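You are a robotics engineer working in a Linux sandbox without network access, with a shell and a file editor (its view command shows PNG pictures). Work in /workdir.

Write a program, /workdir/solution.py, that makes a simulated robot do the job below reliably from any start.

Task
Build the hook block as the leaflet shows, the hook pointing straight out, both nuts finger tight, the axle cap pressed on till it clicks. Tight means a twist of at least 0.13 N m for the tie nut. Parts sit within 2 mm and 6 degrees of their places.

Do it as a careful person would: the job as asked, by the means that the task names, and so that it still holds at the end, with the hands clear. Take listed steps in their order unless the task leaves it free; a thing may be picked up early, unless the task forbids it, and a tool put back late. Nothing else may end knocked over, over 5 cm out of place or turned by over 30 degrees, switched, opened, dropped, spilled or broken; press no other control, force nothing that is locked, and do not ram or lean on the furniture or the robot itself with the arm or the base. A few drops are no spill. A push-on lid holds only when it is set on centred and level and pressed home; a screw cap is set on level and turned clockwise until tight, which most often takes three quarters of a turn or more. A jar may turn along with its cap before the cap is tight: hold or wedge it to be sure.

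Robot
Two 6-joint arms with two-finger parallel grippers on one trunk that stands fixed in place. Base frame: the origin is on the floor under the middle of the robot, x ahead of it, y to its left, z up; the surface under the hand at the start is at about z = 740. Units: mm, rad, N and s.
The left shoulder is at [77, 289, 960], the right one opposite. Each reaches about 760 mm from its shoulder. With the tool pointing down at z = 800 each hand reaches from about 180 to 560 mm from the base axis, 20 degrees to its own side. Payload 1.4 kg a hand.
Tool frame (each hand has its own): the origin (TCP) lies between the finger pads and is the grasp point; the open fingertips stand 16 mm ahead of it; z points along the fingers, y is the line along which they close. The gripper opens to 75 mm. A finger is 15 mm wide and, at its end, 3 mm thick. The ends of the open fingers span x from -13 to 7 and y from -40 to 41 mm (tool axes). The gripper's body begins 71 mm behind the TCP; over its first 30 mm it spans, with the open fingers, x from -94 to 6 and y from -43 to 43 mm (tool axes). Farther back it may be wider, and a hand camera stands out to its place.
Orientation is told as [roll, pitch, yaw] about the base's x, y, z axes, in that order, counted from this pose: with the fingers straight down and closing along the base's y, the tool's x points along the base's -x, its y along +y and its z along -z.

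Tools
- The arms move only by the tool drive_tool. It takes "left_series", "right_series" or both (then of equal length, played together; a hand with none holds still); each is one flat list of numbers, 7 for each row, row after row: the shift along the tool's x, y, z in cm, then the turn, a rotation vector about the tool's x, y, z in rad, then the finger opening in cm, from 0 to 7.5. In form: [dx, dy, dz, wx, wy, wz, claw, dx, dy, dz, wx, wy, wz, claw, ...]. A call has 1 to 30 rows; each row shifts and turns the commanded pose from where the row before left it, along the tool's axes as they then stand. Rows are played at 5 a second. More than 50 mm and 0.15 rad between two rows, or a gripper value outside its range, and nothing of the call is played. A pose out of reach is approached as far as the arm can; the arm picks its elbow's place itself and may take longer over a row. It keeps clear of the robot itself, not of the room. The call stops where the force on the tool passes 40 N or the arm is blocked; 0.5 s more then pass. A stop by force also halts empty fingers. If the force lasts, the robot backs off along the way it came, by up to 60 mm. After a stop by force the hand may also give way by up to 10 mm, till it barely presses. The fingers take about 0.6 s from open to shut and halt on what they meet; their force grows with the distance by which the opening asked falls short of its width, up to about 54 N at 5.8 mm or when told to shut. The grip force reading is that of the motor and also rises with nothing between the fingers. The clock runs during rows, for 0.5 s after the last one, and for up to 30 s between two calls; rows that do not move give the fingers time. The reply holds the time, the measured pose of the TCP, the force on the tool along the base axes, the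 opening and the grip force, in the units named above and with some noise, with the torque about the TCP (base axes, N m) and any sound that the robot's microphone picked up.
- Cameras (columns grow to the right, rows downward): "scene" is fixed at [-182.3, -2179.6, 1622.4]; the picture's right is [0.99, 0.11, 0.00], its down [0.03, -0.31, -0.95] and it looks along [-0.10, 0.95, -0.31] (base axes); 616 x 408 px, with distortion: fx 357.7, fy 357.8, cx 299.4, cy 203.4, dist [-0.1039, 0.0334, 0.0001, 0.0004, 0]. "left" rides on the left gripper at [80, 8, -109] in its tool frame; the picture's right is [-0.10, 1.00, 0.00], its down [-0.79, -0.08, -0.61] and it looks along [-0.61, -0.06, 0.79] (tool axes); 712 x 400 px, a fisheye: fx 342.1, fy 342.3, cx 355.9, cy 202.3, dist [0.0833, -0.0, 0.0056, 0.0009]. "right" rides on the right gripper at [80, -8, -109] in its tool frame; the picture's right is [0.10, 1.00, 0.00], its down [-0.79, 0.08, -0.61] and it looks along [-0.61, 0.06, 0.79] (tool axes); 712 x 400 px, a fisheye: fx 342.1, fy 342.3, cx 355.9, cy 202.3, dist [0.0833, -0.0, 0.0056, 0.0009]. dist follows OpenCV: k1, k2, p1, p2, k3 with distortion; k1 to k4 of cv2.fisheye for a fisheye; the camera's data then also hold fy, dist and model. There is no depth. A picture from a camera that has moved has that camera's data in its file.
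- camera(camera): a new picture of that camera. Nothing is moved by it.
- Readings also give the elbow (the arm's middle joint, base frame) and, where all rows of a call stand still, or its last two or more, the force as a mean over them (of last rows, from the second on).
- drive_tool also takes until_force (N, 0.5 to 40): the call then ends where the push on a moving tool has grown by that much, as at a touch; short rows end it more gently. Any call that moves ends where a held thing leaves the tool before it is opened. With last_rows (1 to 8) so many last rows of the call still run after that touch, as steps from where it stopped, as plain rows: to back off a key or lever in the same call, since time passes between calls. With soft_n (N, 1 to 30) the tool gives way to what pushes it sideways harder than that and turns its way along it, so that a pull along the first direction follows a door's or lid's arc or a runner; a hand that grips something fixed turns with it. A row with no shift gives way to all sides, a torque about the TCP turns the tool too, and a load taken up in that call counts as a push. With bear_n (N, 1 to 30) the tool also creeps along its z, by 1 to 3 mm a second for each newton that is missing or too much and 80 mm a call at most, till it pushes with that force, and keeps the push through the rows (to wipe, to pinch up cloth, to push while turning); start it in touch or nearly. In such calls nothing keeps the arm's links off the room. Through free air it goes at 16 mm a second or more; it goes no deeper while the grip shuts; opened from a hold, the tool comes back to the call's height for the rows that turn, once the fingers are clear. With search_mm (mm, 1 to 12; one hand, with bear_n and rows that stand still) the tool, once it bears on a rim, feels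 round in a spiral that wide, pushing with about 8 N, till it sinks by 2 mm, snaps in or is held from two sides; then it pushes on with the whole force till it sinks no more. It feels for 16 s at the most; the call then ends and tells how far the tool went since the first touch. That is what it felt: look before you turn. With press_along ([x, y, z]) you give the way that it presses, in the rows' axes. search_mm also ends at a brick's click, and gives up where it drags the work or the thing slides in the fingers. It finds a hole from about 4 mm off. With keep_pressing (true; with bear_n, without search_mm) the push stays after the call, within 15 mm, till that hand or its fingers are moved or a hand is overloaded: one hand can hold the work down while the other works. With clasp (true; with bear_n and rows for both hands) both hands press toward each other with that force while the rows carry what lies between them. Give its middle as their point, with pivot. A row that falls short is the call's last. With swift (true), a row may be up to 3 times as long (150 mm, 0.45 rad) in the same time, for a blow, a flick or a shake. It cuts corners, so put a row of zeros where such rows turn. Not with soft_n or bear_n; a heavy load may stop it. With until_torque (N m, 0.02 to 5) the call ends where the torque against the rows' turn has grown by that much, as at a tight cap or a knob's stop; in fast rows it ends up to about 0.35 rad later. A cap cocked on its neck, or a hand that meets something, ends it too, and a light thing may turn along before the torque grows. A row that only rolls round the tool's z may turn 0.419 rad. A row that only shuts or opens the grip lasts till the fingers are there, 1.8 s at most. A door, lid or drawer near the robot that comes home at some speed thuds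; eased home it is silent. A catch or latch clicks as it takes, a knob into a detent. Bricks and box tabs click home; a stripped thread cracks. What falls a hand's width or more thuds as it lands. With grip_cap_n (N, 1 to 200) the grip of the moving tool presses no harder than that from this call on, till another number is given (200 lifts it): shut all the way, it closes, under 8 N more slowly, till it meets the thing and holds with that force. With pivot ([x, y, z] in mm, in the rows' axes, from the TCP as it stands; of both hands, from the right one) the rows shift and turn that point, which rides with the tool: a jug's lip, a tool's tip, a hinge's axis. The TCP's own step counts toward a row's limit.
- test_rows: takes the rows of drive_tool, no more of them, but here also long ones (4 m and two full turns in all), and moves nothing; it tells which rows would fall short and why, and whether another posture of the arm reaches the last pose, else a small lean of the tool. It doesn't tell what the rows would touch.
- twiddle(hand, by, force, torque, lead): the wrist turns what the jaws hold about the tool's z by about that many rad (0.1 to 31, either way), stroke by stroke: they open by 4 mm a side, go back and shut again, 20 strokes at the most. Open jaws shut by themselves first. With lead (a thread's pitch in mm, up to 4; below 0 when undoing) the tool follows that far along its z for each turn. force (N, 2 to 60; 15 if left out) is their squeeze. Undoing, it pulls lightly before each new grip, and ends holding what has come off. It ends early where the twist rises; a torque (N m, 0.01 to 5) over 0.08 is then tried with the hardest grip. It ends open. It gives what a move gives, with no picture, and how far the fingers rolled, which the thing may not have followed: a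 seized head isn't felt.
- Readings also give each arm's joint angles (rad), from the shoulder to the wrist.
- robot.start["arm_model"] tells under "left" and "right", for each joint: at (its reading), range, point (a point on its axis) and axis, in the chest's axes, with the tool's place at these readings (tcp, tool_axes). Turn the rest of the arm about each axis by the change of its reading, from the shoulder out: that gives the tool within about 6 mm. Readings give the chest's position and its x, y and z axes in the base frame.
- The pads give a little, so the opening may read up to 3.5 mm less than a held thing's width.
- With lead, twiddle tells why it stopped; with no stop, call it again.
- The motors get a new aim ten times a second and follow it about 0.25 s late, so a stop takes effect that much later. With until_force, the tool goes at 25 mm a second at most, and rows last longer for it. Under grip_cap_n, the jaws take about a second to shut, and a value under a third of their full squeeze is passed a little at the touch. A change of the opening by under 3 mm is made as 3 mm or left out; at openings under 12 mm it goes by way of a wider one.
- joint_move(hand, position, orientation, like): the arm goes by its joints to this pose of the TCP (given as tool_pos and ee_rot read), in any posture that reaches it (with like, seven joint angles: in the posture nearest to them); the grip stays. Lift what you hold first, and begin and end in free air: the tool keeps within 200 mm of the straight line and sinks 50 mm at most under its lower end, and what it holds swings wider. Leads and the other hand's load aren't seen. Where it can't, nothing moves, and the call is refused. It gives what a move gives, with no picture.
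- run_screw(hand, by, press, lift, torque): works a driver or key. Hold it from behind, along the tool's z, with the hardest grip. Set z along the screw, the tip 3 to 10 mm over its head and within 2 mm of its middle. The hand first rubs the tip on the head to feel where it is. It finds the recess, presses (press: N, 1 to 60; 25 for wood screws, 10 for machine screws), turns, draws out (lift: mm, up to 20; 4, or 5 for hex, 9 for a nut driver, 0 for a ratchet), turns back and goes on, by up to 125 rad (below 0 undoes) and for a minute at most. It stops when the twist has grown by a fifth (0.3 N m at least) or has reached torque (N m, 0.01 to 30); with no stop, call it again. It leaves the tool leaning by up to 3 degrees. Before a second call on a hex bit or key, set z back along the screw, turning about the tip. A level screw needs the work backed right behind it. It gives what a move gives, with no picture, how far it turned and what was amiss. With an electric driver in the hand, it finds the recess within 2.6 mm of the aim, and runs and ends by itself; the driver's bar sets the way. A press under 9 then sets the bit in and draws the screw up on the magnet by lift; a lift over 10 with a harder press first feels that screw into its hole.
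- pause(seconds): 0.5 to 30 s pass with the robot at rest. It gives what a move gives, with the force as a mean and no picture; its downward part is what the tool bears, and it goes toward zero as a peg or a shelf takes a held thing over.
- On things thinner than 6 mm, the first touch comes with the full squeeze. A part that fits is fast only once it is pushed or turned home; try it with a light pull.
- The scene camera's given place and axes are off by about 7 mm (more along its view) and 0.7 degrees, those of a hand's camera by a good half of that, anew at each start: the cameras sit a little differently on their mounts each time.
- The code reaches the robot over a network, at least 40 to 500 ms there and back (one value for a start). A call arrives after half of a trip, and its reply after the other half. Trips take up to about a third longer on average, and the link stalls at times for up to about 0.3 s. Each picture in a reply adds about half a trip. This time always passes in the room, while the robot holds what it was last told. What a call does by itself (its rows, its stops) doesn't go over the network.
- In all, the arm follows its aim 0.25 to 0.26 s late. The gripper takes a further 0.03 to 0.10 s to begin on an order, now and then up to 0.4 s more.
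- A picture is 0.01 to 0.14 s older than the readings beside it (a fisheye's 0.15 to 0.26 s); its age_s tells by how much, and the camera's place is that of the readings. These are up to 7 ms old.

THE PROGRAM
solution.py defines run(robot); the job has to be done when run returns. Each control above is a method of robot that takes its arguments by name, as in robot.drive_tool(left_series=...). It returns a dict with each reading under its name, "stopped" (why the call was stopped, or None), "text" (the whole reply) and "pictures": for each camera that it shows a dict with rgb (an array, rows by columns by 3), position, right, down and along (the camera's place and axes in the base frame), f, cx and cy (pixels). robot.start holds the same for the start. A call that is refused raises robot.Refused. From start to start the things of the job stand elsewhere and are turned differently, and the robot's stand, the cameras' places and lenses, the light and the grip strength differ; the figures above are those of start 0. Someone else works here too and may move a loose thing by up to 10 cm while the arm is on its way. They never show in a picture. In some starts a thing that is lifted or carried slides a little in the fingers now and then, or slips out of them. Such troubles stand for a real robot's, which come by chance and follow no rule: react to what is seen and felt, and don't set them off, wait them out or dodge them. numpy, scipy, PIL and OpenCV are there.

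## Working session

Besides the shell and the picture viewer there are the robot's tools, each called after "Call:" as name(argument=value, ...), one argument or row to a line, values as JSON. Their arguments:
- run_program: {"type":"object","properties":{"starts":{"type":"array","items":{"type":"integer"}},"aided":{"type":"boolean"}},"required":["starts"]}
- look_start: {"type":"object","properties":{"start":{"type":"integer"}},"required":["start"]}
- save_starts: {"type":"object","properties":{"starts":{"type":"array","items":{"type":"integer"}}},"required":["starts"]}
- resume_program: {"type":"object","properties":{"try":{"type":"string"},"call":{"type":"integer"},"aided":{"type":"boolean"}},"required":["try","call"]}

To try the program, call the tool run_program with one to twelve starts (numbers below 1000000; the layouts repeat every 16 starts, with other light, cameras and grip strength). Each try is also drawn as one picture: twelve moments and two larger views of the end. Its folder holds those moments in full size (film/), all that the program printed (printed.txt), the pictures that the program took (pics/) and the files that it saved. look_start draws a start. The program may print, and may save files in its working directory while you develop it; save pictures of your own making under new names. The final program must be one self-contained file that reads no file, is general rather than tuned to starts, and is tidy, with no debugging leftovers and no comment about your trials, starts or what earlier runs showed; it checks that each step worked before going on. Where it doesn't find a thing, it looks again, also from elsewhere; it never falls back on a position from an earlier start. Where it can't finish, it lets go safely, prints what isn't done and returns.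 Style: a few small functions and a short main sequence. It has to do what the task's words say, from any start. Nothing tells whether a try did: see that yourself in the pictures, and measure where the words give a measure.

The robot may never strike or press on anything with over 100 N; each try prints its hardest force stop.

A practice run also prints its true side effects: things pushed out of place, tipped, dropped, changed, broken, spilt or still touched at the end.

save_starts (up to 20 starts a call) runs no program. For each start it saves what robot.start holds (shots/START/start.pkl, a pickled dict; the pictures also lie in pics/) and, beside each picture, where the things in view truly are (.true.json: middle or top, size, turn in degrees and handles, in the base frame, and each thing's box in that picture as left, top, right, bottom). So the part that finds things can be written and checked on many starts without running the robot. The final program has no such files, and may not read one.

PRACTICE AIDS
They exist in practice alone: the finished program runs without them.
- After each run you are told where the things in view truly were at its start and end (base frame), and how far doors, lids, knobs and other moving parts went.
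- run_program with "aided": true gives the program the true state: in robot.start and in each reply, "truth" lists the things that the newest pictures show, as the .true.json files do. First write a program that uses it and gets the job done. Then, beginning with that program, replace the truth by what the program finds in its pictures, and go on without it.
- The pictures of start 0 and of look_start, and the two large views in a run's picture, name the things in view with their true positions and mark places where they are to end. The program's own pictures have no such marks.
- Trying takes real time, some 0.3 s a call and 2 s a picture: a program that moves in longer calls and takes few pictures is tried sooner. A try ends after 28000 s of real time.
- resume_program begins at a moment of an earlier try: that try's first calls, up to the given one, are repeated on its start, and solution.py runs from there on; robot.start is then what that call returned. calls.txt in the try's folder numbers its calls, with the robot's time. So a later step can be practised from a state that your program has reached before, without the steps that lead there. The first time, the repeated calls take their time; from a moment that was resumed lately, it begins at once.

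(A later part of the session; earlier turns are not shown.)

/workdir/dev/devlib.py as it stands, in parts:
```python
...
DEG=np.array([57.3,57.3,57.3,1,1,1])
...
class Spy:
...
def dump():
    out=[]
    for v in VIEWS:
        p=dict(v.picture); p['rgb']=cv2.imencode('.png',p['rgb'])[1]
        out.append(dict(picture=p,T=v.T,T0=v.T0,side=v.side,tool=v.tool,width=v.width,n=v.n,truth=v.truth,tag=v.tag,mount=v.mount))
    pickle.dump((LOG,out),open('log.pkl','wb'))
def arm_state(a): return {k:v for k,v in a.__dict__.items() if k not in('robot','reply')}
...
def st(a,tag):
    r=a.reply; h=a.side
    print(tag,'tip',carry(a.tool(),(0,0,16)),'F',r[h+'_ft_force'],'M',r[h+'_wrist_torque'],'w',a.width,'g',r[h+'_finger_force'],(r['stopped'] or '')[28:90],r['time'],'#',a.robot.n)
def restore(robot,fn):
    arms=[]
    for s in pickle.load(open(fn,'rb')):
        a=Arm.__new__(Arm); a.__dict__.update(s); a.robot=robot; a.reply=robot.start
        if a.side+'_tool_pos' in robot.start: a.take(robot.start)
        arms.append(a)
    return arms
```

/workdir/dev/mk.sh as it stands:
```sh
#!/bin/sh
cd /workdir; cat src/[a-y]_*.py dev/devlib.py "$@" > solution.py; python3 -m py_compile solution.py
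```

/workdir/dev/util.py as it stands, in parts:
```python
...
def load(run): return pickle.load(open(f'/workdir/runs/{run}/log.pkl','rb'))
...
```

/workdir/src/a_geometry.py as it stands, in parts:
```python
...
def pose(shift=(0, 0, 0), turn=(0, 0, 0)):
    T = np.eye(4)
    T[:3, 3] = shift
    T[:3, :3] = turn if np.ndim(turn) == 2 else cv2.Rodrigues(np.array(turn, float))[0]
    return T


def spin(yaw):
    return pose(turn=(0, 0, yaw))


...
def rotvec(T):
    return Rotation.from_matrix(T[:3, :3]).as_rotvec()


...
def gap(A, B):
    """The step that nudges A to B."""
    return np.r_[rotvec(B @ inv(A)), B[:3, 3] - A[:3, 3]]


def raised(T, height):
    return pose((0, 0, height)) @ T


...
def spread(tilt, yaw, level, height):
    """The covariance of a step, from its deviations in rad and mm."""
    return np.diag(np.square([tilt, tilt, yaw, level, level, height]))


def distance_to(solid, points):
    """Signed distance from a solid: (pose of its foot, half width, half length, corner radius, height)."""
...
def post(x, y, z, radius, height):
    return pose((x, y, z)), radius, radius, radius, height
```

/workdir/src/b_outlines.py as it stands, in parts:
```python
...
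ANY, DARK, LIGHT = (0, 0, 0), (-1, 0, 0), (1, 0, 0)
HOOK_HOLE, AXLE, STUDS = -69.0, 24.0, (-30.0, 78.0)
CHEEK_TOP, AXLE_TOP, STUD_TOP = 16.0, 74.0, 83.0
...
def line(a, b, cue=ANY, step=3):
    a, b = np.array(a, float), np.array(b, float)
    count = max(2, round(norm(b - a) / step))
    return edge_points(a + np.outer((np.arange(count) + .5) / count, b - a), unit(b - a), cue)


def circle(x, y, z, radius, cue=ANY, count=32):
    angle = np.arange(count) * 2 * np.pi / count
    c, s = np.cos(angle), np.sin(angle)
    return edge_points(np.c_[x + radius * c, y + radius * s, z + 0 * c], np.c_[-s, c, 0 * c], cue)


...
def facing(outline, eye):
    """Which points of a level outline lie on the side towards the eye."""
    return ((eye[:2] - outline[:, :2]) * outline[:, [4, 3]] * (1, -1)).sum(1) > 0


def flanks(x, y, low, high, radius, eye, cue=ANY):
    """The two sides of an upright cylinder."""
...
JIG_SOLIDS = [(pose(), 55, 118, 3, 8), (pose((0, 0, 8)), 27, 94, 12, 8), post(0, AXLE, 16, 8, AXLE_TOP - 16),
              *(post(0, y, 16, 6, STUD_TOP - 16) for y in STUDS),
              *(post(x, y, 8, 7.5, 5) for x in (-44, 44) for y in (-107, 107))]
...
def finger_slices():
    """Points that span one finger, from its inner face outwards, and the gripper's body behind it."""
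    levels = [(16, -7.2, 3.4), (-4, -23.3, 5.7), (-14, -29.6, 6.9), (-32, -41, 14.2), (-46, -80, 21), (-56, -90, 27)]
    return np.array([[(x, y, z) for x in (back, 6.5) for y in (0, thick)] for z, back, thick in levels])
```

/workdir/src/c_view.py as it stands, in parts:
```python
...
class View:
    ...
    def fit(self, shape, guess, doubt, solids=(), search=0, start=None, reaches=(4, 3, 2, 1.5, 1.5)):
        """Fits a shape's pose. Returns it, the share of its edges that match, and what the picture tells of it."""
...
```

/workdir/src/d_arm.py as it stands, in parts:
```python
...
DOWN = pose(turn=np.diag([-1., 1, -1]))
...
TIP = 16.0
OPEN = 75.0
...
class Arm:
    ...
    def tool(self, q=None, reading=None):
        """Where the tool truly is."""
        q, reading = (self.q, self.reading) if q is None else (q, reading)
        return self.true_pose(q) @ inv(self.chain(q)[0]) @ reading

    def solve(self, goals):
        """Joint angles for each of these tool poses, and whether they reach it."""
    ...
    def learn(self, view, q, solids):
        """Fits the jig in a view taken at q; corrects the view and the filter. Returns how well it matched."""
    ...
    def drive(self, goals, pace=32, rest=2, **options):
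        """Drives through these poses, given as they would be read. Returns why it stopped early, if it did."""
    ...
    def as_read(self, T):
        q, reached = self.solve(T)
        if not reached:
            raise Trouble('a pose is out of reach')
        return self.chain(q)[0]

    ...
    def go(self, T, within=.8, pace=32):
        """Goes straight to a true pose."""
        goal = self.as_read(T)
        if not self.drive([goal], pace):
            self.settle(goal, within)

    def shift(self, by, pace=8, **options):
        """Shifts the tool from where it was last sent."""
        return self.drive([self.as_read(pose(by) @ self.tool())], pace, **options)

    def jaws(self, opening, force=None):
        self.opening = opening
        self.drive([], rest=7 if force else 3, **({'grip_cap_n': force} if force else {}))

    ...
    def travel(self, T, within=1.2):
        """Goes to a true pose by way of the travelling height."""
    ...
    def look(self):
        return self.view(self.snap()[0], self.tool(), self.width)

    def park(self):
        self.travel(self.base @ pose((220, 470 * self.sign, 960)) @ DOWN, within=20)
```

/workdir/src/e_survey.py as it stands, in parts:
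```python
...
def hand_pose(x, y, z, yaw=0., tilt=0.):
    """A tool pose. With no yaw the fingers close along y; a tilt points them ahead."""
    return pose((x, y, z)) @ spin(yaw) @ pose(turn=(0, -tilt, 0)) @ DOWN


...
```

View /workdir/tmp/a.png

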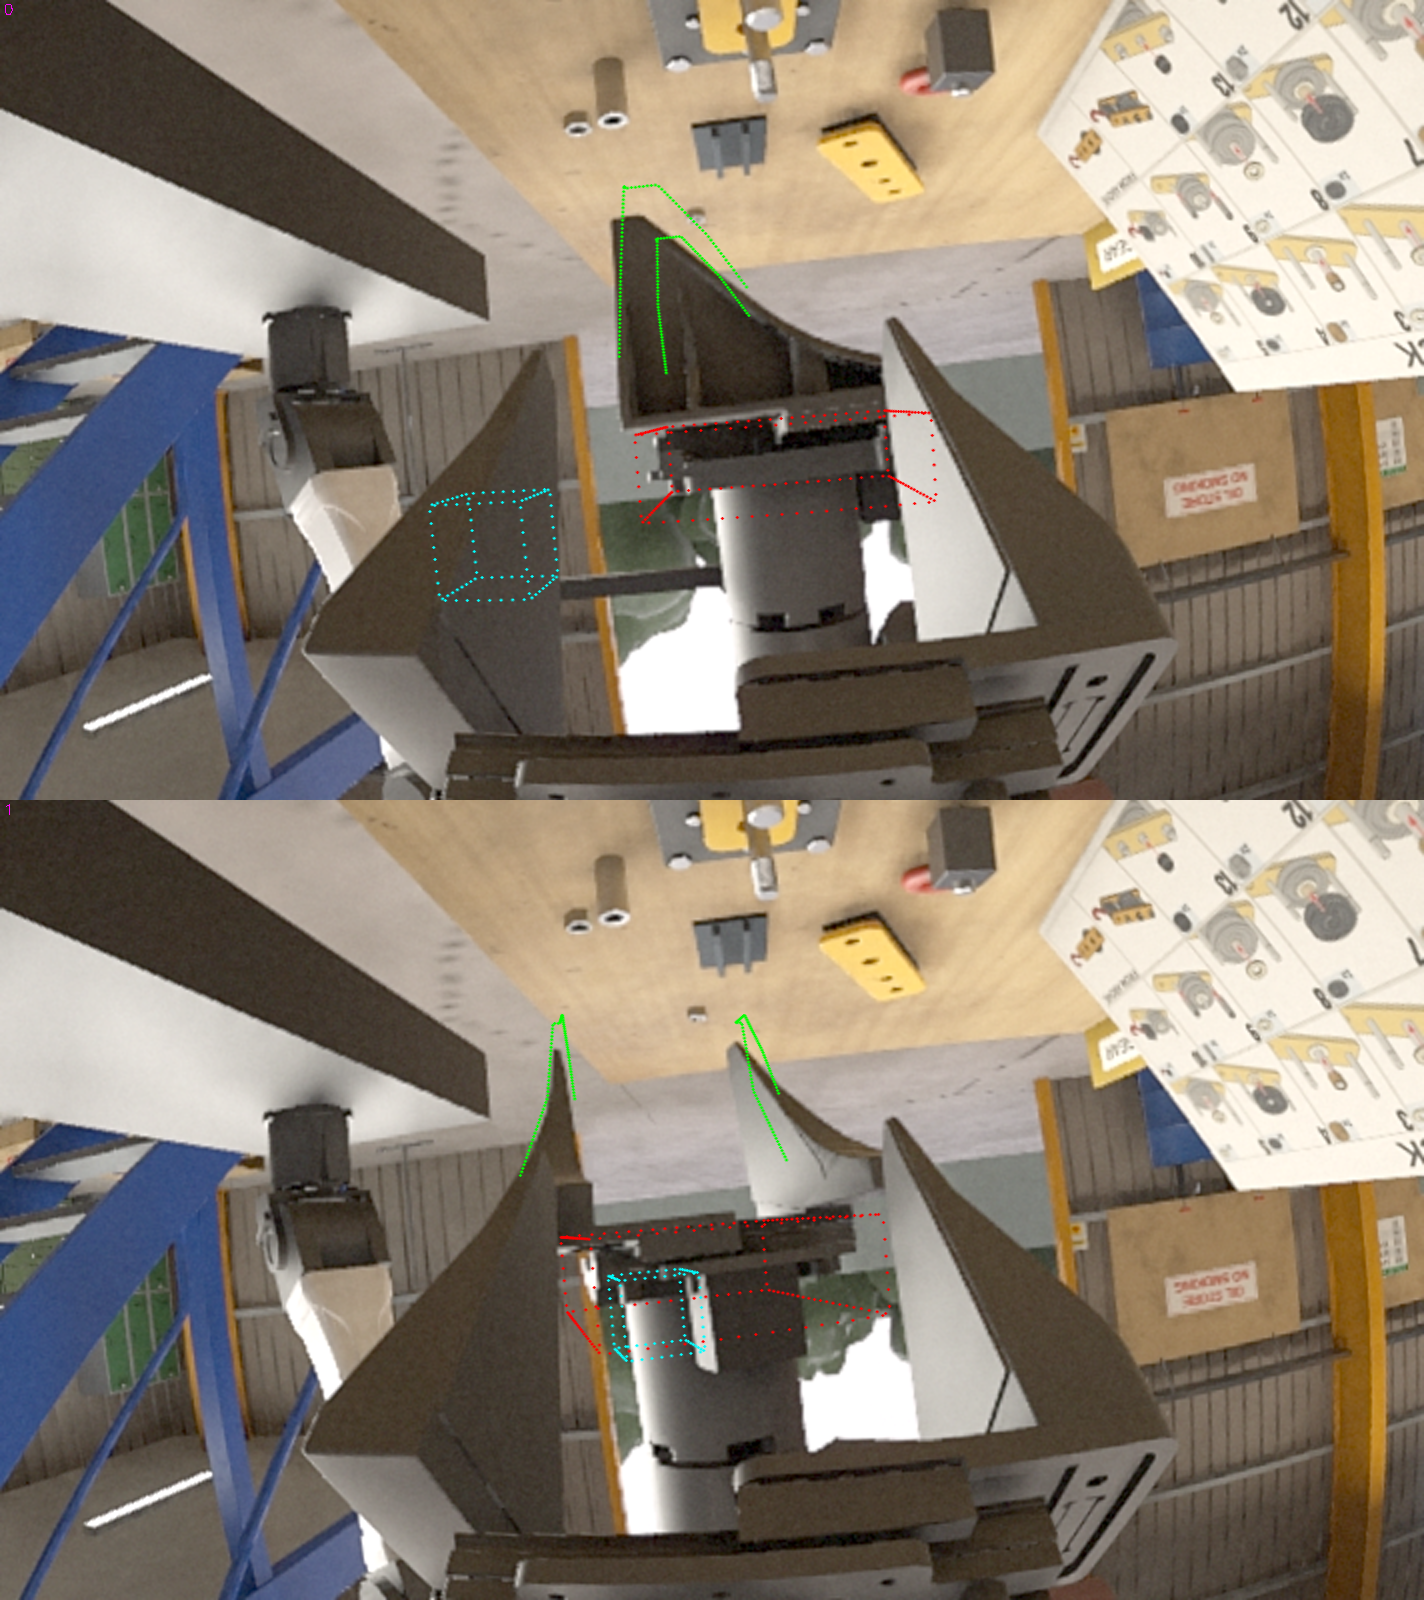

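```bash
cd /workdir; cat > src/f_parts.py <<'EOF'
# ---------------------------------------------------------------- parts
# A part's frame has its origin in the middle of its underside, as it sits in the block.

def ring_outline(eye, radius, bore, height, cue):
    top, bottom = (circle(0, 0, z, radius, cue, int(20 + 1.2 * radius)) for z in (height - .5, .5))
    top[facing(top, eye), 6:] = ANY
    sides = flanks(0, 0, 1, height - 1, radius, eye, cue)
    hole = circle(0, 0, height - .3, bore, DARK if cue == ANY else ANY, 28)
    return np.vstack([top, bottom[facing(bottom, eye)], sides, hole[:28 * bool(bore)]])


def washer_outline(eye):
    rim, hole = circle(0, 0, 2.7, 19, (0, 0, 1), 48), circle(0, 0, 2.7, 8.4, (0, 0, -1), 24)
    rim[facing(rim, eye), 2] = 2
    hole[~facing(hole, eye), 2] = 1.5
    return np.vstack([rim, hole])


def sheave_outline(eye):
    top, bottom = (circle(0, 0, z, 41.8, DARK, 72) for z in (15.5, .5))
    return np.vstack([top[~facing(top, eye)], bottom[facing(bottom, eye)], circle(0, 0, 15.7, 12.5, ANY, 32),
                      circle(0, 0, 16, 20, ANY, 24), circle(0, 0, 16, 33.8, ANY, 32)])


def nut_outline(eye):
    corners = circle(0, 0, 11.5, 10.9, count=6)[:, :3]
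    top = [line(a, b, ANY, 2) for a, b in zip(corners, np.roll(corners, -1, 0))]
    return np.vstack([*top, circle(0, 0, 11.7, 6.3, DARK, 24)])


def grip(z, tilt=0., x=0., y=0., yaw=0., roll=0.):
    """The tool's pose on a part, with the lowest corner of the fingertips at the height z."""
    lift = z + 4.5 * abs(np.sin(tilt))
    return (pose((x, y, lift)) @ spin(yaw) @ pose(turn=(roll, 0, 0)) @ pose(turn=(0, -tilt, 0)) @ DOWN
            @ pose((1 if tilt else 1.4, 0, -TIP)))


TILTS = (0, .2, .4, .6, -.25)
ROUND = [spin(k * np.pi / 12) for k in range(24)]


class Kind:
    """A kind of part: its size and outline, the turns that leave it alike, and how it is held."""

    def __init__(self, name, radius, height, outline, grips, width, force, alike=ROUND):
        self.name, self.radius, self.height, self.outline = name, radius, height, outline
        self.grips, self.width, self.force, self.alike = np.array(grips), width, force, np.array(alike)

    def solids(self, T):
        return [(T, self.radius, self.radius, self.radius, self.height)]


WASHER = Kind('washer', 19, 3, washer_outline, [grip(z, tilt) for z in (0, -4) for tilt in TILTS], 38, 25)
BUSH = Kind('bush', 12, 16, lambda eye: ring_outline(eye, 11.9, 8.5, 16, ANY), [grip(3, t) for t in TILTS], 24, 25)
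SHEAVE = Kind('sheave', 42, 16, sheave_outline,
              [grip(9, tilt, y=y) for y in (25, -25) for tilt in (0, .2, .4)], 32.5, 60)
SPACER = Kind('spacer', 10, 42, lambda eye: ring_outline(eye, 9.9, 6.4, 42, ANY), [grip(22, t) for t in TILTS], 20, 25)
NUT = Kind('nut', 11, 12, nut_outline, [grip(2, t) for t in TILTS], 19, 25, ROUND[::4])
CAP = Kind('cap', 13, 13, lambda eye: ring_outline(eye, 12.8, 0, 12.5, DARK), [grip(2, t) for t in TILTS], 26, 25)


class Part:
    """A part that has been seen, and where it is."""

    def __init__(self, kind, T):
        self.kind, self.T = kind, T

    def solids(self):
        return self.kind.solids(self.T)


EOF
cat > src/h_plan.py <<'EOF'
# ---------------------------------------------------------------- planning

TABLE = (pose((0, 0, -50)), 2000, 2000, 0, 50)
HOVER = 45.0


def hand_points(openings):
    """Points on the underside of the hand, with the fingers at these openings."""
    slices = finger_slices()
    layers = [a + (b - a) * share for a, b in zip(slices, slices[1:]) for share in (0, .25, .5, .75)]
    finger = np.vstack([np.linspace(layer[k], layer[k + 2], int((layer[2, 0] - layer[0, 0]) / 10) + 2)
                        for layer in layers for k in (0, 1)])
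    body = itertools.product(range(-94, 7, 10), range(-45, 46, 10), [-58])
    back = itertools.product([-94], (-45, 0, 45), (-100, -170, -230))
    camera = itertools.product((60, 73, 86, 100), range(-26, 27, 13), (-95, -140))
    return np.vstack([(finger + (0, opening / 2, 0)) * (1, side, 1) for opening in openings for side in (1, -1)]
                     + [*body, *back, *camera])


def crowding(tools, openings, solids):
    """A cost for how near the hand is to the solids at each tool pose; endless where it would hit one."""
    points = hand_points(openings) @ tools[:, :3, :3].swapaxes(1, 2) + tools[:, None, :3, 3] + (0, 0, 3)
    cost = np.zeros(len(tools))
    for solid in solids:
        near = distance_to(solid, tools[:, :3, 3]) < 150
        room = distance_to(solid, points[near]).min(1)
        cost[near] += np.where(room < 1.5, np.inf, 2 * np.exp(-room / 4))
    return cost


def strain(arm, tools, rise):
    """A cost for how awkward each tool pose, and one so much higher, is for the arm; endless out of reach."""
    q, reached = arm.solve([tools, raised(tools, rise)])
    spare = np.minimum(q - arm.range[:, 0], arm.range[:, 1] - q) - (0, 0, .25, 0, 0, .1)
    cost = np.exp(-spare / .12).sum(-1).mean(0) + 3 * (1 + tools[:, 2, 2])
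    return np.where(reached.all(0) & (spare.min(-1) > 0).all(0), cost, np.inf)


def rate(arm, tools, openings, solids, rise):
    shape, tools = tools.shape[:-2], tools.reshape(-1, 4, 4)
    cost = np.where(tools[:, 2, 2] < -.4, 0., np.inf)
    for measure in (lambda some: strain(arm, some, rise), lambda some: crowding(some, openings, solids)):
        open_ = np.isfinite(cost)
        if open_.any():
            cost[open_] += measure(tools[open_])
    return cost.reshape(shape)


EOF
cat > dev/x3.py <<'EOF'
def plan(arms,part,seat,others,built,rise=20):
    k=part.kind; best=(np.inf,)
    for arm in arms:
        takes=part.T@k.alike[:,None]@k.grips; puts=seat@np.array(ROUND)[:,None]@k.grips
        a=rate(arm,takes,(k.width+14,k.width),[TABLE]+JIG_SOLIDS+others+built,HOVER); b=rate(arm,puts,(k.width+8,),JIG_SOLIDS[3:5]+built,rise)
        tot=a.min(0)+b.min(0); g=tot.argmin()
        if tot[g]<best[0]: best=(tot[g],arm,k.alike[a[:,g].argmin()]@k.grips[g],k.grips[g],np.array(ROUND)[b[:,g].argmin()])
    return best
def pick(arm,part,G,G0):
    k=part.kind; arm.opening=OPEN
    arm.travel(raised(part.T@G,HOVER)); v=arm.look(); v.tag='pre '+k.name
    T,m,_=v.fit(k.outline,part.T,spread(.003,.3 if k is NUT else .003,4,.5),search=10); print(k.name,'match',round(m,2),gap(part.T,T)*DEG); part.T=T
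    arm.opening=k.width+(12 if k is not SHEAVE else 9)
    arm.go(raised(T@G,6 if k is not SHEAVE else 12),.5); st(arm,'near')
    arm.shift((0,0,(T@G)[2,3]-arm.tool()[2,3]-(2.5 if k is WASHER else 0)),4,until_force=8); st(arm,'down')
    arm.jaws(0,k.force); st(arm,'grip'); held=inv(arm.tool())@T@G@inv(G0); held[1,3]=inv(G0)[1,3]
    arm.shift((0,0,40),15); st(arm,'lift'); return held
def aim(arm,part,held,target,solids):
    k=part.kind
    arm.travel(raised(target@inv(held),0))
    for i in range(5):
        v=arm.look(); v.tag='aim '+k.name; t0=arm.tool()
        mj=arm.learn(v,arm.q,solids+k.solids(arm.tool()@held)); tool=v.T@inv(arm.mount)
        A=np.kron(np.eye(2),tool[:3,:3]); doubt=A@np.diag(np.square([.03,.1,.05,2,.5,.7]))@A.T
        T,m,_=v.fit(k.outline,tool@held,doubt,search=6 if i==0 else 0); v.items=T
        print('  jig',round(mj,2),gap(t0,tool)*DEG,'part',round(m,2),gap(held,inv(tool)@T)*DEG,'miss',gap(target,T)*DEG)
        held=inv(tool)@T; miss=gap(target,T)
        if norm(miss[3:5])<.35 and norm(miss[:2])<.03: break
        arm.drive([arm.as_read(target@inv(held))],8)
    return held
def run(robot):
    robot=Spy(robot); J=np.array([415,-129,740.])
    try:
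        arms=restore(robot,'/workdir/runs/008_start0/arms.pkl')
        P=lambda k,x,y:Part(k,pose((x-J[0],y-J[1],0)))
        todo=[P(WASHER,367,284),P(BUSH,322,18),P(SHEAVE,382,99)]; built=[]; z=16
        others=[post(428-415,65+129,0,19,22)]
        for part in todo:
            k=part.kind; t=time.process_time()
            cost,arm,G,G0,S=plan(arms[:1],part,pose((0,AXLE,AXLE_TOP-10))@np.eye(4),others+[s for p in todo if p is not part for s in p.solids()],built); print(cost,arm.side,time.process_time()-t,G0[:3,2],rotvec(S))
            held=pick(arm,part,G,G0); target=pose((0,AXLE,AXLE_TOP+4))@S
            held=aim(arm,part,held,target,JIG_SOLIDS+built); print('calls',robot.n); pickle.dump([arm_state(a) for a in arms],open(f'arms_{k.name}.pkl','wb')); pickle.dump(held,open(f'held_{k.name}.pkl','wb'))
            arm.shift((0,0,-(16 if k is not SHEAVE else 10)),3,until_force=7); st(arm,'in'); print('   part at',(arm.tool()@held)[:3,3]); arm.look().tag='in'
            if (arm.tool()@held)[2,3]>AXLE_TOP-3:
                arm.drive([],rest=5,bear_n=8,search_mm=4,press_along=list(arm.tool()[2,:3]*-1)); st(arm,'search'); print(arm.reply['text'][-400:]); print('   part at',(arm.tool()@held)[:3,3]); arm.look().tag='search'
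            arm.jaws(k.width+7); arm.shift((0,0,40),15); arm.look().tag='out'
            print([(t['centre'],t['tilt']) for t in robot.truth if k.name in t['name'].split()[-1] and abs(t['centre'][1]+105)<30])
            part.T=pose((0,AXLE,z)); z+=3; built+=part.solids()
    except Exception: traceback.print_exc()
    dump()
EOF
dev/mk.sh dev/x3.py
```

```text
(no output)
```

Call:
resume_program(
  try="008_start0",
  call=106,
  aided=true,
)

```text
start 0: the program ran to its end; ended at 289 s after 30 calls; force stops 0; side effects: none; picture: runs/010_start0/film.png
truly, at the start (base frame, mm): sheave washer middle [367.0, 284.0, 741.0], turned -46.0 degrees; sheave bush middle [322.0, 18.0, 748.0], turned -3.0 degrees; rope sheave middle [382.0, 99.0, 748.0], turned -84.0 degrees; sheave washer middle [284.0, 250.0, 757.0], turned -105.0 degrees; sheave bush middle [534.0, 301.0, 748.0], turned 163.0 degrees; rope sheave middle [266.0, 238.0, 748.0], turned 80.0 degrees; sheave washer middle [428.0, 65.0, 750.0], turned -133.0 degrees; spacer tube middle [233.0, 24.0, 761.0], turned -116.0 degrees; spacer tube middle [325.0, -241.0, 761.0], turned -165.0 degrees; crosshead with hook middle [547.0, -262.0, 759.0], turned -85.0 degrees; drilled cheek middle [531.0, -440.0, 760.0], turned -64.0 degrees; tie nut middle [289.0, -305.0, 746.0], turned 132.0 degrees; tie nut middle [356.0, -558.0, 746.0], turned -174.0 degrees; axle cap middle [319.0, -137.0, 746.0], turned -132.0 degrees; studded cheek middle [415.0, -129.0, 786.0], turned -90.0 degrees; long washer rest middle [500.0, 140.0, 748.0], turned -90.0 degrees
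truly, at the end (base frame, mm): sheave washer middle [415.0, -105.0, 757.0], turned 79.0 degrees; sheave bush middle [322.0, 18.0, 748.0], turned -3.0 degrees; rope sheave middle [382.0, 99.0, 748.0], turned -84.0 degrees; sheave washer middle [284.0, 250.0, 757.0], turned -105.0 degrees; sheave bush middle [534.0, 301.0, 748.0], turned 163.0 degrees; rope sheave middle [266.0, 238.0, 748.0], turned 80.0 degrees; sheave washer middle [428.0, 65.0, 750.0], turned -133.0 degrees; spacer tube middle [233.0, 24.0, 761.0], turned -116.0 degrees; spacer tube middle [325.0, -241.0, 761.0], turned -165.0 degrees; crosshead with hook middle [547.0, -262.0, 759.0], turned -85.0 degrees; drilled cheek middle [531.0, -440.0, 760.0], turned -64.0 degrees; tie nut middle [289.0, -305.0, 746.0], turned 132.0 degrees; tie nut middle [356.0, -558.0, 746.0], turned -174.0 degrees; axle cap middle [319.0, -137.0, 746.0], turned -132.0 degrees; studded cheek middle [415.0, -129.0, 786.0], turned -90.0 degrees; long washer rest middle [500.0, 140.0, 748.0], turned -90.0 degrees
eft 0.33316798499999994 [-0.25  0.   -0.97] [0.   0.   1.05]
washer match 0.81 [ 0.    0.    0.   -1.57  0.12 -0.02]
near tip [-50.69 414.28   6.72] F [1.5, -1.7, -1.7] M [0.05, 0.01, -0.02] w 50.0 g 0.1  239.2 # 7
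down tip [-50.01 414.3    2.36] F [0.8, -0.9, 1.3] M [0.03, 0.04, 0.06] w 50.0 g 0.1 : the force on the tool changed by as much as was asked; the c 240.7 # 8
grip tip [-49.81 414.25   2.39] F [-1.9, 0.0, 1.6] M [-0.03, -0.04, 0.0] w 36.0 g 20.8  243.6 # 9
lift tip [-49.22 414.07  40.68] F [-0.5, 0.3, -2.0] M [-0.03, -0.01, 0.01] w 36.0 g 20.5  245.3 # 10
  jig 0.82 [ 0.12  0.    0.15  0.88  1.33 -0.97] part 0.78 [ 0.22 -1.57  0.18  0.55 -0.06 -0.03] miss [ 1.37 -0.84  0.21  0.36  1.62 -2.  ]
  jig 0.85 [ 0.01  0.07 -0.16 -1.5  -1.25 -0.11] part 0.78 [ 0.34 -0.64  0.28 -0.04 -0.02 -0.06] miss [ 0.81 -0.49 -0.55 -1.99 -1.23 -0.88]
  jig 0.85 [-0.01 -0.07  0.    0.24 -0.01  0.37] part 0.79 [ 0.31 -0.12  0.26  0.06  0.01 -0.01] miss [-0.39 -0.66 -0.11  0.69 -0.74  2.07]
  jig 0.82 [-0.02 -0.06  0.07  0.68  0.3   0.2 ] part 0.8 [ 0.27  0.01  0.23 -0.    0.01 -0.03] miss [-0.23 -0.47 -0.22  0.72 -0.59  1.03]
  jig 0.83 [ 0.01  0.06 -0.04 -0.69 -0.31 -0.16] part 0.79 [ 0.12 -0.17  0.1  -0.02 -0.01 -0.  ] miss [ 0.09 -0.08 -0.3  -0.33 -0.26 -2.13]
calls 25
in tip [-1.04 23.33 80.1 ] F [1.0, -1.8, -0.3] M [-0.02, 0.07, 0.01] w 36.0 g 20.8 : the force on the tool changed by as much as was asked; the c 267.8 # 26
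   part at [-0.76 23.81 77.93]
search tip [-2.36 22.27 54.11] F [-0.9, 4.1, 12.4] M [0.52, 0.0, -0.13] w 35.7 g 26.4  286.8 # 28
.03, 0.01]
right_gripper_width: 74.9
right_finger_force: 0.1
right_joint angles: [-0.721, -0.002, 0.0, 1.894, 1.234, 1.581, -0.716]
right_elbow: [75.1, -312.9, 1224.1]
left joints allow a turn about the tool's z of: [0.0, 0.0]
the left tool went since the first touch: [0.4, -0.7, -4.4]
chest position: [-0.3, -0.0, 960.1]
chest axes: [[1.0, 0.0, 0.0002], [0.0, 1.0, -0.0001], [-0.0002, 0.0001, 1.0]]
   part at [-2.2  22.91 51.96]
Traceback (most recent call last):
  File "solution.py", line 732, in run
    arm.jaws(k.width+7); arm.shift((0,0,40),15); arm.look().tag='out'
                         ~~~~~~~~~^^^^^^^^^^^^^
  File "solution.py", line 438, in shift
    return self.drive([self.as_read(pose(by) @ self.tool())], pace, **options)
                       ~~~~~~~~~~~~^^^^^^^^^^^^^^^^^^^^^^^^
  File "solution.py", line 422, in as_read
    raise Trouble('a pose is out of reach')
<run_path>.Trouble: a pose is out of reach
```

```bash
cd /workdir; python3 - <<'EOF'
import pickle,numpy as np
np.set_printoptions(linewidth=200,suppress=True,precision=2)
LOG,V=pickle.load(open('runs/010_start0/log.pkl','rb'))
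for _,n,name,kw,r in LOG[10:]:
    if name!='camera':
        s=np.array(kw['left_series']).reshape(-1,7); print(n,len(s),s[:,:6].sum(0)*[10,10,10,57,57,57],r['left_tool_pos'],r['left_joint angles'],r['left_ft_force'],r['time'])
print(LOG[27][4]['stopped'],LOG[27][4]['text'][:200]); print(list(LOG[27][4].keys()))
EOF
cat > dev/x4.py <<'EOF'
def run(robot):
    robot=Spy(robot); J=np.array([415,-129,740.])
    try:
        arms=restore(robot,'/workdir/runs/008_start0/arms.pkl')
        for a,tilt,yaw in (arms[1],0,0),(arms[0],.45,-.6):
            a.jaws(30); a.travel(hand_pose(0,24,105,yaw,tilt)); print(a.side,a.q)
            def seen():
                v=a.look(); T,m,_=v.fit(jig_outline,np.eye(4),spread(.01,.01,5,5),JIG_SOLIDS,8); return inv(T)@v.T@inv(a.mount)
            s0=seen(); r0=a.tool()
            for d,pace in [((0,0,0),1)]+[(d,p) for p in(8,.5) for d in [(1,0,0),(1,0,0),(-1,0,0),(-1,0,0),(0,1,0),(0,1,0),(0,-1,0),(0,-1,0),(0,0,-8),(0,0,8)]]:
                a.drive([pose(d)@a.reading],pace if d[2]==0 else pace+2); s1=seen(); r1=a.tool()
                print(d,pace,'read',gap(r0,r1)[3:],'seen',gap(s0,s1)[3:],'off',gap(r1,s1)*DEG); s0,r0=s1,r1
            a.park()
    except Exception: traceback.print_exc()
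    dump()
EOF
dev/mk.sh dev/x4.py
```

```text
11 30 [ -80.15 -249.39 -110.07   17.16   -2.98 -115.91] [409.6, -45.0, 903.2] [0.613, 0.974, 0.0, 0.757, 1.396, 1.333, 1.375] [-9.0, 6.1, -1.9] 252.1
12 8 [ 19.68 -39.66  66.14   0.72   3.71 -17.56] [416.9, -97.7, 844.7] [0.668, 1.126, 0.0, 0.723, 1.253, 1.271, 1.742] [-3.7, 3.4, 0.0] 254.3
13 3 [ 1.14 -2.36  3.25 -0.14  0.07 -0.33] [417.5, -101.0, 840.5] [0.672, 1.148, 0.0, 0.696, 1.258, 1.267, 1.754] [-7.6, 5.6, -0.8] 255.8
14 3 [-0.09 -0.19 -1.51 -0.01  0.    0.16] [418.6, -101.8, 843.9] [0.672, 1.15, 0.0, 0.682, 1.267, 1.267, 1.754] [-3.8, 2.8, -0.1] 257.2
15 3 [-1.29  1.11  1.69 -0.34 -0.11 -0.06] [417.7, -99.9, 840.7] [0.67, 1.147, 0.0, 0.7, 1.26, 1.267, 1.752] [4.6, -4.0, -1.1] 258.4
17 3 [ 1.56 -0.49 -1.65 -0.12  1.59  0.21] [417.2, -101.2, 841.9] [0.667, 1.164, 0.0, 0.668, 1.279, 1.243, 1.742] [4.9, -3.8, -0.1] 260.1
19 3 [-1.99 -1.12 -1.56  0.13  0.94 -0.51] [419.8, -100.2, 844.4] [0.656, 1.154, 0.0, 0.688, 1.264, 1.225, 1.744] [-2.4, 2.1, -0.3] 261.8
21 3 [-0.93  0.74  1.92 -0.7  -0.02 -0.34] [419.2, -100.5, 843.1] [0.658, 1.175, 0.0, 0.651, 1.29, 1.223, 1.744] [-4.2, 3.4, 0.2] 263.4
23 3 [-0.5   0.74  0.95 -0.43  0.03 -0.37] [419.0, -100.0, 840.1] [0.656, 1.185, 0.0, 0.642, 1.297, 1.22, 1.744] [3.6, -2.4, -0.8] 265.0
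25 3 [ 0.31 -0.02 -2.13  0.07  0.12 -0.29] [419.2, -99.7, 843.1] [0.656, 1.176, 0.0, 0.646, 1.299, 1.22, 1.751] [1.7, -0.5, 0.1] 266.8
26 8 [-5.24 -0.74 15.12 -0.   -0.    0.  ] [418.5, -99.9, 842.1] [0.658, 1.176, 0.0, 0.651, 1.295, 1.22, 1.751] [1.0, -1.8, -0.3] 267.8
28 5 [0. 0. 0. 0. 0. 0.] [417.4, -102.2, 816.1] [0.668, 1.361, 0.0, 0.374, 1.452, 1.241, 1.798] [-0.9, 4.1, 12.4] 286.8
30 3 [0. 0. 0. 0. 0. 0.] [417.0, -102.1, 819.4] [0.667, 1.346, 0.0, 0.398, 1.443, 1.232, 1.798] [-6.2, 4.5, 1.8] 289.2
None time: 286.8
left_tool_pos: [417.4, -102.2, 816.1]
left_ee_rot: [0.124, 0.309, 1.157]
left_ft_force: [-0.9, 4.1, 12.4]
left_mean force: [-0.51, 1.5, 9.47]
left_wrist_torque: [0.52, 0.0, -0.13]
left_gri
['stopped', 'text', 'time', 'left_tool_pos', 'left_ee_rot', 'left_ft_force', 'left_mean force', 'left_wrist_torque', 'left_gripper_width', 'left_finger_force', 'left_joint angles', 'left_elbow', 'left hand out of reach, approached as far as the arm can', 'right_tool_pos', 'right_ee_rot', 'right_ft_force', 'right_mean force', 'right_wrist_torque', 'right_gripper_width', 'right_finger_force', 'right_joint angles', 'right_elbow', "left joints allow a turn about the tool's z of", 'the left tool went since the first touch', 'chest position', 'chest axes', 'truth']
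```

Call:
resume_program(
  try="008_start0",
  call=106,
  aided=true,
)

```text
start 0: the program ran to its end; ended at 336 s after 95 calls; force stops 0; side effects: none; picture: runs/011_start0/film.png
truly, at the start (base frame, mm): sheave washer middle [367.0, 284.0, 741.0], turned -46.0 degrees; sheave bush middle [322.0, 18.0, 748.0], turned -3.0 degrees; rope sheave middle [382.0, 99.0, 748.0], turned -84.0 degrees; sheave washer middle [284.0, 250.0, 757.0], turned -105.0 degrees; sheave bush middle [534.0, 301.0, 748.0], turned 163.0 degrees; rope sheave middle [266.0, 238.0, 748.0], turned 80.0 degrees; sheave washer middle [428.0, 65.0, 750.0], turned -133.0 degrees; spacer tube middle [233.0, 24.0, 761.0], turned -116.0 degrees; spacer tube middle [325.0, -241.0, 761.0], turned -165.0 degrees; crosshead with hook middle [547.0, -262.0, 759.0], turned -85.0 degrees; drilled cheek middle [531.0, -440.0, 760.0], turned -64.0 degrees; tie nut middle [289.0, -305.0, 746.0], turned 132.0 degrees; tie nut middle [356.0, -558.0, 746.0], turned -174.0 degrees; axle cap middle [319.0, -137.0, 746.0], turned -132.0 degrees; studded cheek middle [415.0, -129.0, 786.0], turned -90.0 degrees; long washer rest middle [500.0, 140.0, 748.0], turned -90.0 degrees
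truly, at the end (base frame, mm): sheave washer middle [367.0, 284.0, 741.0], turned -46.0 degrees; sheave bush middle [322.0, 18.0, 748.0], turned -3.0 degrees; rope sheave middle [382.0, 99.0, 748.0], turned -84.0 degrees; sheave washer middle [284.0, 250.0, 757.0], turned -105.0 degrees; sheave bush middle [534.0, 301.0, 748.0], turned 163.0 degrees; rope sheave middle [266.0, 238.0, 748.0], turned 80.0 degrees; sheave washer middle [428.0, 65.0, 750.0], turned -133.0 degrees; spacer tube middle [233.0, 24.0, 761.0], turned -116.0 degrees; spacer tube middle [325.0, -241.0, 761.0], turned -165.0 degrees; crosshead with hook middle [547.0, -262.0, 759.0], turned -85.0 degrees; drilled cheek middle [531.0, -440.0, 760.0], turned -64.0 degrees; tie nut middle [289.0, -305.0, 746.0], turned 132.0 degrees; tie nut middle [356.0, -558.0, 746.0], turned -174.0 degrees; axle cap middle [319.0, -137.0, 746.0], turned -132.0 degrees; hook rest middle [400.0, -390.0, 748.0], turned -90.0 degrees; cheek rest middle [531.0, -440.0, 748.0], turned -64.0 degrees
.25] seen [-1.06 -0.58 -1.43] off [-0.05 -0.04  0.16 -0.25  0.61 -0.27]
(0, 0, -8) 0.5 read [-0.75 -0.09 -6.88] seen [-0.56 -0.33 -6.7 ] off [-0.01 -0.02  0.08 -0.07  0.38 -0.1 ]
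(0, 0, 8) 0.5 read [0.13 0.07 6.47] seen [0.3  0.15 6.28] off [-0.03  0.    0.06  0.1   0.45 -0.29]
left [0.85 0.9  1.06 0.75 1.64 0.26]
(0, 0, 0) 1 read [0. 0. 0.] seen [-0.1   0.01  0.02] off [ 0.03 -0.01  0.16  0.84  1.41 -0.07]
(1, 0, 0) 8 read [ 1.66 -0.83  1.28] seen [ 1.21 -1.38  1.77] off [ 0.14 -0.03  0.07  0.39  0.87  0.41]
(1, 0, 0) 8 read [ 1.21 -0.49 -0.23] seen [ 0.65 -0.77 -0.32] off [ 0.16  0.03  0.14 -0.17  0.59  0.32]
(-1, 0, 0) 8 read [-1.28  0.62 -0.87] seen [-0.87  1.   -1.23] off [ 0.13  0.02  0.19  0.24  0.98 -0.04]
(-1, 0, 0) 8 read [-1.61  0.42 -1.19] seen [-0.91  0.88 -1.33] off [ 0.09  0.03  0.2   0.93  1.44 -0.18]
(0, 1, 0) 8 read [0.52 1.3  0.63] seen [-0.59  0.7   0.37] off [ 0.08 -0.01  0.09 -0.18  0.84 -0.44]
(0, 1, 0) 8 read [-0.31  1.21  0.01] seen [-0.57  0.66 -0.06] off [ 0.21  0.06  0.07 -0.43  0.29 -0.5 ]
(0, -1, 0) 8 read [ 0.67 -1.23  1.01] seen [ 0.93 -1.08  1.68] off [ 0.12 -0.02  0.08 -0.17  0.44  0.16]
(0, -1, 0) 8 read [-0.   -1.41  0.77] seen [ 0.75 -0.9   0.86] off [0.2  0.04 0.12 0.58 0.95 0.25]
(0, 0, -8) 8 read [ 0.26  0.22 -8.27] seen [-0.02  0.03 -8.38] off [ 0.15 -0.03  0.06  0.3   0.76  0.14]
(0, 0, 8) 8 read [-0.62 -0.27  4.95] seen [-0.49  0.5   4.68] off [ 0.09  0.07  0.13  0.43  1.53 -0.14]
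(1, 0, 0) 0.5 read [1.46 0.06 1.8 ] seen [ 0.91 -1.07  1.8 ] off [ 0.16  0.02  0.1  -0.13  0.4  -0.14]
(1, 0, 0) 0.5 read [ 1.19 -0.63  1.47] seen [ 0.8  -0.97  2.05] off [ 0.17 -0.    0.07 -0.52  0.05  0.44]
(-1, 0, 0) 0.5 read [ 0.02 -0.09 -0.01] seen [ 0.04  0.   -0.  ] off [ 0.16 -0.01  0.07 -0.5   0.14  0.45]
(-1, 0, 0) 0.5 read [-1.4   0.72 -1.36] seen [-0.81  1.05 -1.86] off [ 0.22 -0.    0.1   0.08  0.48 -0.05]
(0, 1, 0) 0.5 read [-0.86  1.24 -1.58] seen [-1.09  1.28 -1.62] off [ 0.23  0.05  0.04 -0.15  0.52 -0.09]
(0, 1, 0) 0.5 read [0.16 1.57 1.05] seen [-0.61  0.86  0.66] off [ 0.26  0.1   0.02 -0.92 -0.2  -0.48]
(0, -1, 0) 0.5 read [ 0.09 -1.71  0.96] seen [ 1.   -1.12  1.57] off [ 0.18 -0.05  0.05 -0.01  0.4   0.14]
(0, -1, 0) 0.5 read [ 0.5  -1.82  0.67] seen [ 1.08 -1.36  0.74] off [0.21 0.01 0.19 0.57 0.85 0.21]
(0, 0, -8) 0.5 read [-1.04  0.83 -7.69] seen [-1.01  1.1  -7.71] off [ 0.14 -0.06  0.1   0.61  1.12  0.19]
(0, 0, 8) 0.5 read [ 0.75 -0.62  6.3 ] seen [ 0.44 -0.52  6.14] off [ 0.16 -0.05  0.16  0.29  1.22  0.03]
```

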